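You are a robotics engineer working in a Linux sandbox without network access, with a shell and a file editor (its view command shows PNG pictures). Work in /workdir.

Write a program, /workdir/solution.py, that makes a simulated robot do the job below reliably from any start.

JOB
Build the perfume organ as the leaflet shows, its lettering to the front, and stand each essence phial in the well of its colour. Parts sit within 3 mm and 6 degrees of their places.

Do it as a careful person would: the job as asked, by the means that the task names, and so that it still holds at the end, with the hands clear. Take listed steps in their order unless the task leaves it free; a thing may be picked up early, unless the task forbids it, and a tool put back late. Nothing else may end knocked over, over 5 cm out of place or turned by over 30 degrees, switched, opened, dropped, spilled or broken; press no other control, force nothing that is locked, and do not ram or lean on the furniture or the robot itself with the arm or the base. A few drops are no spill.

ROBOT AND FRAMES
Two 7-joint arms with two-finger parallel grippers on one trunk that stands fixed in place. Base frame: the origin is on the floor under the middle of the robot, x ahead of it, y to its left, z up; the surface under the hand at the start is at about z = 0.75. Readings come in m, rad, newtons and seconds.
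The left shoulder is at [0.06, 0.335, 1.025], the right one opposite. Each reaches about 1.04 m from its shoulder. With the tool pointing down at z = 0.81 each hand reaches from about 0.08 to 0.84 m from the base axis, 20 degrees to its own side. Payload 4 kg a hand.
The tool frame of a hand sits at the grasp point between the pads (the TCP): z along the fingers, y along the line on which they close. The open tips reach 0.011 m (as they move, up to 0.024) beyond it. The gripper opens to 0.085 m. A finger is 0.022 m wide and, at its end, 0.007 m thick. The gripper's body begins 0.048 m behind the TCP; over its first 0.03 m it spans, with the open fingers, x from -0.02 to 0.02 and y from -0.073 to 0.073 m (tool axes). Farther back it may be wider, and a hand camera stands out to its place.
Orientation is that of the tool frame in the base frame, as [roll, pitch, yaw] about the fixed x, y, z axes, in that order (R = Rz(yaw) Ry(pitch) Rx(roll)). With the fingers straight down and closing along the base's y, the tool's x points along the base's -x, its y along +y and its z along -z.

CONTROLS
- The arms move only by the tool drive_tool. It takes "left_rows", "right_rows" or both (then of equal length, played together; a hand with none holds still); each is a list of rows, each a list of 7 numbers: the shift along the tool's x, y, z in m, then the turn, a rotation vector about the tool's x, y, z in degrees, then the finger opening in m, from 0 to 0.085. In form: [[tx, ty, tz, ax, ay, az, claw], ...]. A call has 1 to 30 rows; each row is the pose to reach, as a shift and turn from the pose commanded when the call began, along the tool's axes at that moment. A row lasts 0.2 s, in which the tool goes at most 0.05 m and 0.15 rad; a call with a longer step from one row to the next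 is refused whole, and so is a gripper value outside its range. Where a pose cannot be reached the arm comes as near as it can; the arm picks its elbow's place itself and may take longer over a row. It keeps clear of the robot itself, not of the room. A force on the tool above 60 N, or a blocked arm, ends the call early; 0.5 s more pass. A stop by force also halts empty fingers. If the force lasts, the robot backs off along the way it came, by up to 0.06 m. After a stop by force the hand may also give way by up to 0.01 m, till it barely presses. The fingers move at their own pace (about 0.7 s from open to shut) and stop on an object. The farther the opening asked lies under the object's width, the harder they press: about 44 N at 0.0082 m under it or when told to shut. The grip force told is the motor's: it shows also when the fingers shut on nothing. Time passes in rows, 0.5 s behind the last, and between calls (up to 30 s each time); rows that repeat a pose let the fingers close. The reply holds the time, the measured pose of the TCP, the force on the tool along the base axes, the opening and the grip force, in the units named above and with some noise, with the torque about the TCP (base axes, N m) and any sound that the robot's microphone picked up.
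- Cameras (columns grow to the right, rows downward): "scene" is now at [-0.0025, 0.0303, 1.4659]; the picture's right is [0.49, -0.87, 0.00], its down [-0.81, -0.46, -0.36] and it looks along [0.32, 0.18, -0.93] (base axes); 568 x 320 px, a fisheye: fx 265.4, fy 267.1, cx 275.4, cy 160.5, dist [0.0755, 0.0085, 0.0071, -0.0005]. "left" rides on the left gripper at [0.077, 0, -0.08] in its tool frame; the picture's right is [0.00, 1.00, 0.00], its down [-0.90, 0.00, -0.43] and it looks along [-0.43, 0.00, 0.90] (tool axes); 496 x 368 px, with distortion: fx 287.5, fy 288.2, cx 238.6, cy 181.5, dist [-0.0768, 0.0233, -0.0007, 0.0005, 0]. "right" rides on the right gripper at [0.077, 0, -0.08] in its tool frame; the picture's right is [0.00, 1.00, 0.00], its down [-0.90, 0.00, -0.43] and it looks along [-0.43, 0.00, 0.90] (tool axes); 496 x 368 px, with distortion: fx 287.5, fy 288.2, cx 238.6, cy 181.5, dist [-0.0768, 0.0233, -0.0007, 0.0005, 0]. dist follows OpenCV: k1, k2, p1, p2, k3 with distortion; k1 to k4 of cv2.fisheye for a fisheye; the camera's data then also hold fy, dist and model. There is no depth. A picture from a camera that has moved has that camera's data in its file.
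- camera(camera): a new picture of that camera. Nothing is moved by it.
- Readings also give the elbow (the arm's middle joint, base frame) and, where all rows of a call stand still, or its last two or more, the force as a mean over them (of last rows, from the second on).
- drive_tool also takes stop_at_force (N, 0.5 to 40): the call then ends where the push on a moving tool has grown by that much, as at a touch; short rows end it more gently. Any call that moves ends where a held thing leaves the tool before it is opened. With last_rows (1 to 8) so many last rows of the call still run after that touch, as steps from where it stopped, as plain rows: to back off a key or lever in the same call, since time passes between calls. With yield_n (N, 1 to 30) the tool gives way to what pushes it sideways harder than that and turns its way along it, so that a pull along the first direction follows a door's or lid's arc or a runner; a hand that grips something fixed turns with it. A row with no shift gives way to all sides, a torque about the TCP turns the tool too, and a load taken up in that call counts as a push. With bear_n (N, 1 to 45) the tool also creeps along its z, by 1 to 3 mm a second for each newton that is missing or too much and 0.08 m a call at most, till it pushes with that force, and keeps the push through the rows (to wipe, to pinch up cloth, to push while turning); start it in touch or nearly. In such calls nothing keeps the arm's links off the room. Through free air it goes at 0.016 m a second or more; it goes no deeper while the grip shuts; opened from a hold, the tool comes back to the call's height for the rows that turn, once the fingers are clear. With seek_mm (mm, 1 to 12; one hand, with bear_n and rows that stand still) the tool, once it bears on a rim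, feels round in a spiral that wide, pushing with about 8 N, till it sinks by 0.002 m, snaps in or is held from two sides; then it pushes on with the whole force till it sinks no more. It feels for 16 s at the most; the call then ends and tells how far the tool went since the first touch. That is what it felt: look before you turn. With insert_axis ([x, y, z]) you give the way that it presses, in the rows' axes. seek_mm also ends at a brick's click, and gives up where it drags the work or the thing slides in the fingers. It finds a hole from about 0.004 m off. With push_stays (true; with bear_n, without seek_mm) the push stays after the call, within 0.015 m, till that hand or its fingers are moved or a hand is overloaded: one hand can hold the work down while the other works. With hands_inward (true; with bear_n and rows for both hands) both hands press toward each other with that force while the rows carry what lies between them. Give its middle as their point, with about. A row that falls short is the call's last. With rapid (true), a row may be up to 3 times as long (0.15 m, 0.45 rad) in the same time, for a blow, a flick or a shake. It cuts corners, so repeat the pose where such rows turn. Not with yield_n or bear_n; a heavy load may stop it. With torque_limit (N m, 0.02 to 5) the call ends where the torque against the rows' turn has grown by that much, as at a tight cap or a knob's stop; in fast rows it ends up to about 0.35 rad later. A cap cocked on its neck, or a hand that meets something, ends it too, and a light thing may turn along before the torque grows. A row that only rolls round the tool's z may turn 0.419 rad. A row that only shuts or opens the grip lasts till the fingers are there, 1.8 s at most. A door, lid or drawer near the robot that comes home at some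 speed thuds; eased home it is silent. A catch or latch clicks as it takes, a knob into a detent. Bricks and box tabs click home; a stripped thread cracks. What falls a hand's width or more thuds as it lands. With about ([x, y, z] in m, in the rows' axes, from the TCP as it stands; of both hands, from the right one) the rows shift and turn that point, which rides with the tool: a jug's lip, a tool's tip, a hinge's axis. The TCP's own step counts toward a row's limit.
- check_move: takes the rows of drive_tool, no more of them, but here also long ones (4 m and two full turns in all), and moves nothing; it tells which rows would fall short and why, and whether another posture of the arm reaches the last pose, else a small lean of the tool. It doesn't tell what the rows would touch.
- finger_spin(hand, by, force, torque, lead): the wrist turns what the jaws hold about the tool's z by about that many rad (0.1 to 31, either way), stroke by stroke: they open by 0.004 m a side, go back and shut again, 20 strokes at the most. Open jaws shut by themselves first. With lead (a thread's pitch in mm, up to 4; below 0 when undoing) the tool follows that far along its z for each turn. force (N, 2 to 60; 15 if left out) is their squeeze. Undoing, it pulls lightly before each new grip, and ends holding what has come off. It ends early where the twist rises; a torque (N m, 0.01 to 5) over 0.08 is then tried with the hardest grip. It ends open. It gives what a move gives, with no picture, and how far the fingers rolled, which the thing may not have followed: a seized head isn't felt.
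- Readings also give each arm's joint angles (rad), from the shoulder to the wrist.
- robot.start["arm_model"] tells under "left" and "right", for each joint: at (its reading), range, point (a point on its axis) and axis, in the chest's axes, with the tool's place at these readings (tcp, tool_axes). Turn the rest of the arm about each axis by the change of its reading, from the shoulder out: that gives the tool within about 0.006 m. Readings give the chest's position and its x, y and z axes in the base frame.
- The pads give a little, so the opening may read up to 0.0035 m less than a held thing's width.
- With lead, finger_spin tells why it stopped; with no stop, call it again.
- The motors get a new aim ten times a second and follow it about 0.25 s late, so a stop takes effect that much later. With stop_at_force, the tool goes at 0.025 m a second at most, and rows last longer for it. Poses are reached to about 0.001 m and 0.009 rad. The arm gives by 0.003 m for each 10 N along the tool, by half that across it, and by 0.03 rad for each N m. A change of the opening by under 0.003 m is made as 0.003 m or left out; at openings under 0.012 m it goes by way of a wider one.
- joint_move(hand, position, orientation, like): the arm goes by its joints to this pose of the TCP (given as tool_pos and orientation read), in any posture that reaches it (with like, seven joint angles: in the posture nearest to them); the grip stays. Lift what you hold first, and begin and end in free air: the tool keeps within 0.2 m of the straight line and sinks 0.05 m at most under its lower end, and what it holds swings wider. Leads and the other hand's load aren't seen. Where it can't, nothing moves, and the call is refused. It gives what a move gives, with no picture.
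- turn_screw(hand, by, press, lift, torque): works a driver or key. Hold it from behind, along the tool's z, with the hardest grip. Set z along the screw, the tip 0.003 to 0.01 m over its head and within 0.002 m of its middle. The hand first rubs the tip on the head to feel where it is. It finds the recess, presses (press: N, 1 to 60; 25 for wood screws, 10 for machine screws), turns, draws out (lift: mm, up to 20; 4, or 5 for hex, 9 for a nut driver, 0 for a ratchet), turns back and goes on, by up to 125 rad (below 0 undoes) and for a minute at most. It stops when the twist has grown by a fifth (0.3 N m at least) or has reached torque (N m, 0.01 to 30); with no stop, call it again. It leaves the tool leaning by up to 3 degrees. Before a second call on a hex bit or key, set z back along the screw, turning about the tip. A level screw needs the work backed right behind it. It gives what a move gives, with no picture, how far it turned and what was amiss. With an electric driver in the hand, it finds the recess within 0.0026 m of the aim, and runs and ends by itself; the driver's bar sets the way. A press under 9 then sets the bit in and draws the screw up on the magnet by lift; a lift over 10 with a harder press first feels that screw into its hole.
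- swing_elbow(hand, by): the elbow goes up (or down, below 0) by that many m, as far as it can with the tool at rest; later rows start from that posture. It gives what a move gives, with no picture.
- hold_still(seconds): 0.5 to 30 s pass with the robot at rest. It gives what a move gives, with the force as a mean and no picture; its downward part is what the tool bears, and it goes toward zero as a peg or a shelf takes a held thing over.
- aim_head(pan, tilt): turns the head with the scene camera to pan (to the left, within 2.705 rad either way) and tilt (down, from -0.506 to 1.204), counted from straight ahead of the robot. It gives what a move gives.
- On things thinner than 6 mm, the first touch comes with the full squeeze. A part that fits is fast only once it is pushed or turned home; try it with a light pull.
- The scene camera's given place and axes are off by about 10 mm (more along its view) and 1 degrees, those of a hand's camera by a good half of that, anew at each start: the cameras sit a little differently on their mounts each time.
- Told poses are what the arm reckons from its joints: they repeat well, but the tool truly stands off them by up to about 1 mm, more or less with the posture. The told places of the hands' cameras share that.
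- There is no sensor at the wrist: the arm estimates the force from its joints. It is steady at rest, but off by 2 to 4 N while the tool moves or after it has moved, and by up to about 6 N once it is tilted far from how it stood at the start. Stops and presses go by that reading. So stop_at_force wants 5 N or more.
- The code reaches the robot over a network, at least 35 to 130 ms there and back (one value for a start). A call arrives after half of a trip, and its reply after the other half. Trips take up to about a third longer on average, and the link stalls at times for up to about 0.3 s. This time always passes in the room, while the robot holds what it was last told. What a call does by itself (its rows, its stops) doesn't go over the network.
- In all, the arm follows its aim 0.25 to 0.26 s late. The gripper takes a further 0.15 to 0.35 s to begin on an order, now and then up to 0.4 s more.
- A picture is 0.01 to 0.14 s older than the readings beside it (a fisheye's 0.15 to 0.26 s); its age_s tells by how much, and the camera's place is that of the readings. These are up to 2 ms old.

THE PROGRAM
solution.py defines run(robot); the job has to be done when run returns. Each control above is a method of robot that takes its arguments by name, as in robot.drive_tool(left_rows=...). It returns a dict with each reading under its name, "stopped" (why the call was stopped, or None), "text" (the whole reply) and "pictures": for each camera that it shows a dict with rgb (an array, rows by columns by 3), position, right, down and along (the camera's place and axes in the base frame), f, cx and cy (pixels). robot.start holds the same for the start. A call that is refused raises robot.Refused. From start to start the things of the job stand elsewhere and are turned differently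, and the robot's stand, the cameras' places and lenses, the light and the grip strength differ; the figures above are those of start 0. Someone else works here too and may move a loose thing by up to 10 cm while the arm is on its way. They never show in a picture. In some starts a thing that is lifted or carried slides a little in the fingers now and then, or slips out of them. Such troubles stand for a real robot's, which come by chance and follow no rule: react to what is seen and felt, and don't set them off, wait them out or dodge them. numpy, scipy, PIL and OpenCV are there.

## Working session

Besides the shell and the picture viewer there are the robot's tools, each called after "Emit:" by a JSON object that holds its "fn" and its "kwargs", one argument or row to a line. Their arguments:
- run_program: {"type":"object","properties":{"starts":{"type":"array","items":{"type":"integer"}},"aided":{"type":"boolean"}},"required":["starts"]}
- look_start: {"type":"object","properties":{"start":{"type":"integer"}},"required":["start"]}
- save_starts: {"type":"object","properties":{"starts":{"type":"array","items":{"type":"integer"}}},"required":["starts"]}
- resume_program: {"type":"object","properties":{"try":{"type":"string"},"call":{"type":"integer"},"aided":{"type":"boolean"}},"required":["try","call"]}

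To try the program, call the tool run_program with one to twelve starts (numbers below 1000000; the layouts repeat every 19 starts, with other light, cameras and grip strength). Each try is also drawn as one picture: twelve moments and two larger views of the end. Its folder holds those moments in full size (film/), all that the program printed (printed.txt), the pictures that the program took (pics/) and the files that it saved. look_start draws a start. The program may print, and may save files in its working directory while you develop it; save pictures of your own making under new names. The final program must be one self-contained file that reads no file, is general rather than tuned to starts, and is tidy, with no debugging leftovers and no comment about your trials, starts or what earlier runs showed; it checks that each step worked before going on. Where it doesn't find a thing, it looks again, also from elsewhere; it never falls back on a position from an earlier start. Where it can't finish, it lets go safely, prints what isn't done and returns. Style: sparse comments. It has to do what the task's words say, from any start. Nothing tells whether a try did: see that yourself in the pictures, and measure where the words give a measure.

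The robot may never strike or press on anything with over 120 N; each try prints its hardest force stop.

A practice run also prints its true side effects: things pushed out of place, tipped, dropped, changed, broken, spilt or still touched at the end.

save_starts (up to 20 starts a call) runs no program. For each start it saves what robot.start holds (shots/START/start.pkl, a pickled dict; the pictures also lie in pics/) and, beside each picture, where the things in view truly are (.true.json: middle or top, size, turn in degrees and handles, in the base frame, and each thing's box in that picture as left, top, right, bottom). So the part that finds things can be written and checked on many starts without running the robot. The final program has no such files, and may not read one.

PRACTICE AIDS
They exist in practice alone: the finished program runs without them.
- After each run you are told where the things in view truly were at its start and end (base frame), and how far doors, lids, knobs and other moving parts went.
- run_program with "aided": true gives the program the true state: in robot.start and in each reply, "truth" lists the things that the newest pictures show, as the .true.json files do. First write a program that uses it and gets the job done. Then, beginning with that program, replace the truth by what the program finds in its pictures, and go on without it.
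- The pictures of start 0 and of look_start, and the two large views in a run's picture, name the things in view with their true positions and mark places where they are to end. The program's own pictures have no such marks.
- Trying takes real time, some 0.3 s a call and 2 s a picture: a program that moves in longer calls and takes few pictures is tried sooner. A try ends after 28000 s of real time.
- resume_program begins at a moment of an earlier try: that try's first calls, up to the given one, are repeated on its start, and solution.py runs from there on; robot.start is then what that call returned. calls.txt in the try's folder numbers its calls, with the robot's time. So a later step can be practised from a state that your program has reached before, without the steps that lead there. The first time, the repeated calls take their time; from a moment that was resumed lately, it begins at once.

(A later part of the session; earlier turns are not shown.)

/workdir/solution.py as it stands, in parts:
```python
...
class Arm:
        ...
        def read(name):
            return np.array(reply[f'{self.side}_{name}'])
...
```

View /workdir/v/a.png

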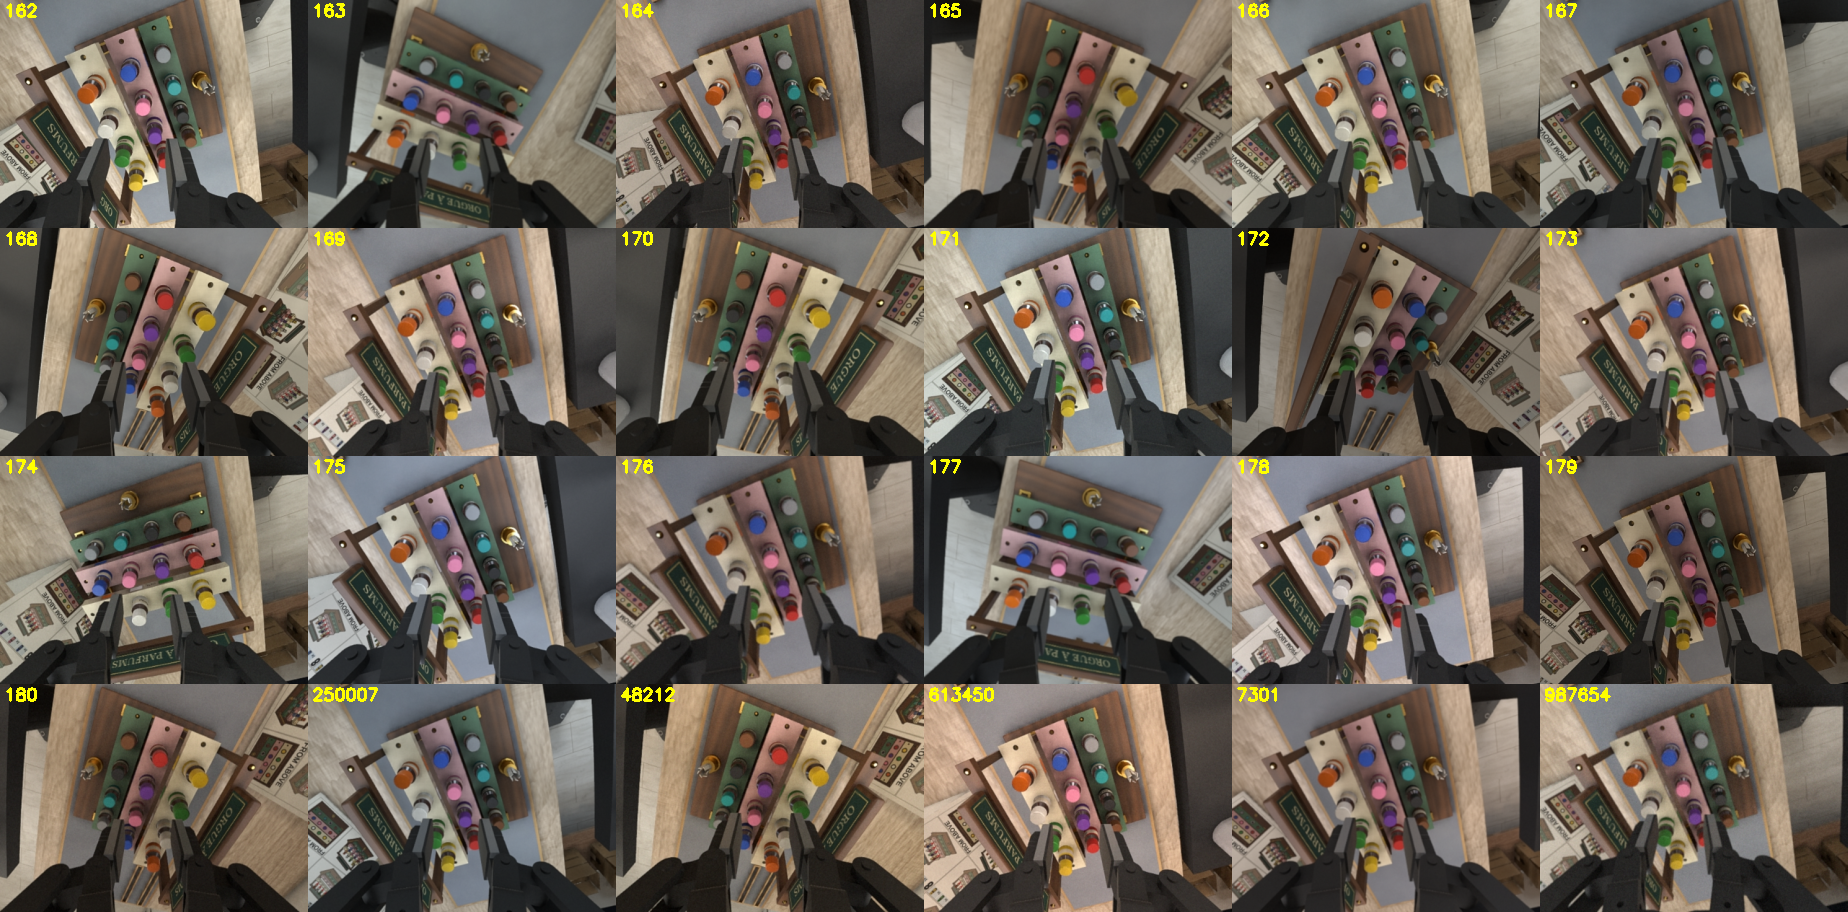

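View /workdir/v/b.png

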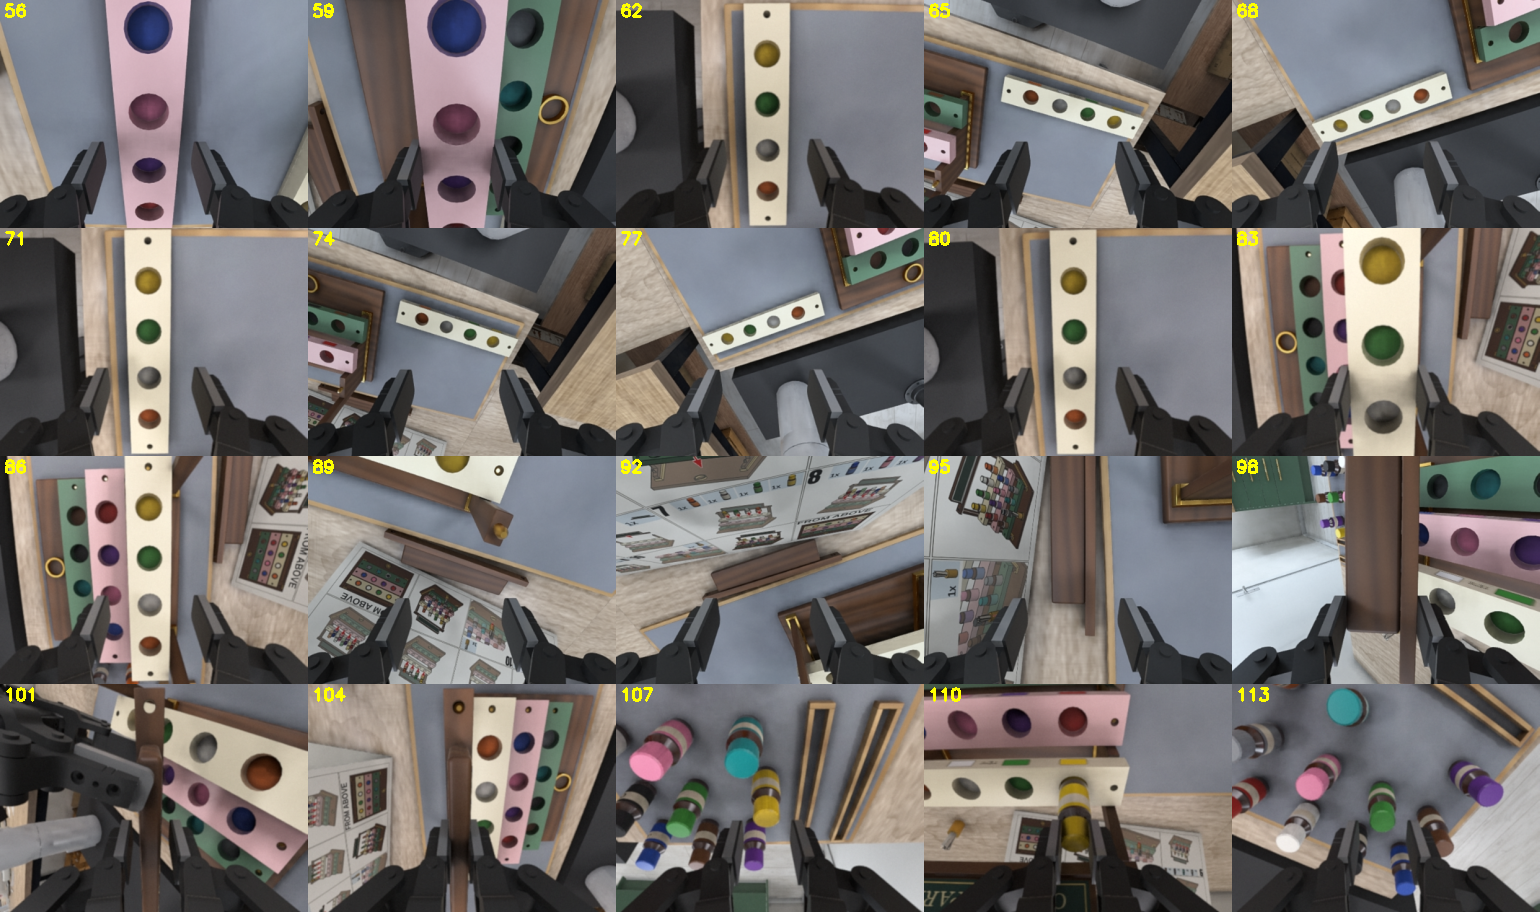

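```bash
cd /workdir && cmp solution.py dev/final_v26.py && echo identical && python3 -c "import ast;ast.parse(open('solution.py').read());print('parses')" && wc -l solution.py && grep -nE "open\(|truth|pickle|DBG|imwrite|imread" solution.py | head
```

```text
identical
parses
1976 solution.py
```

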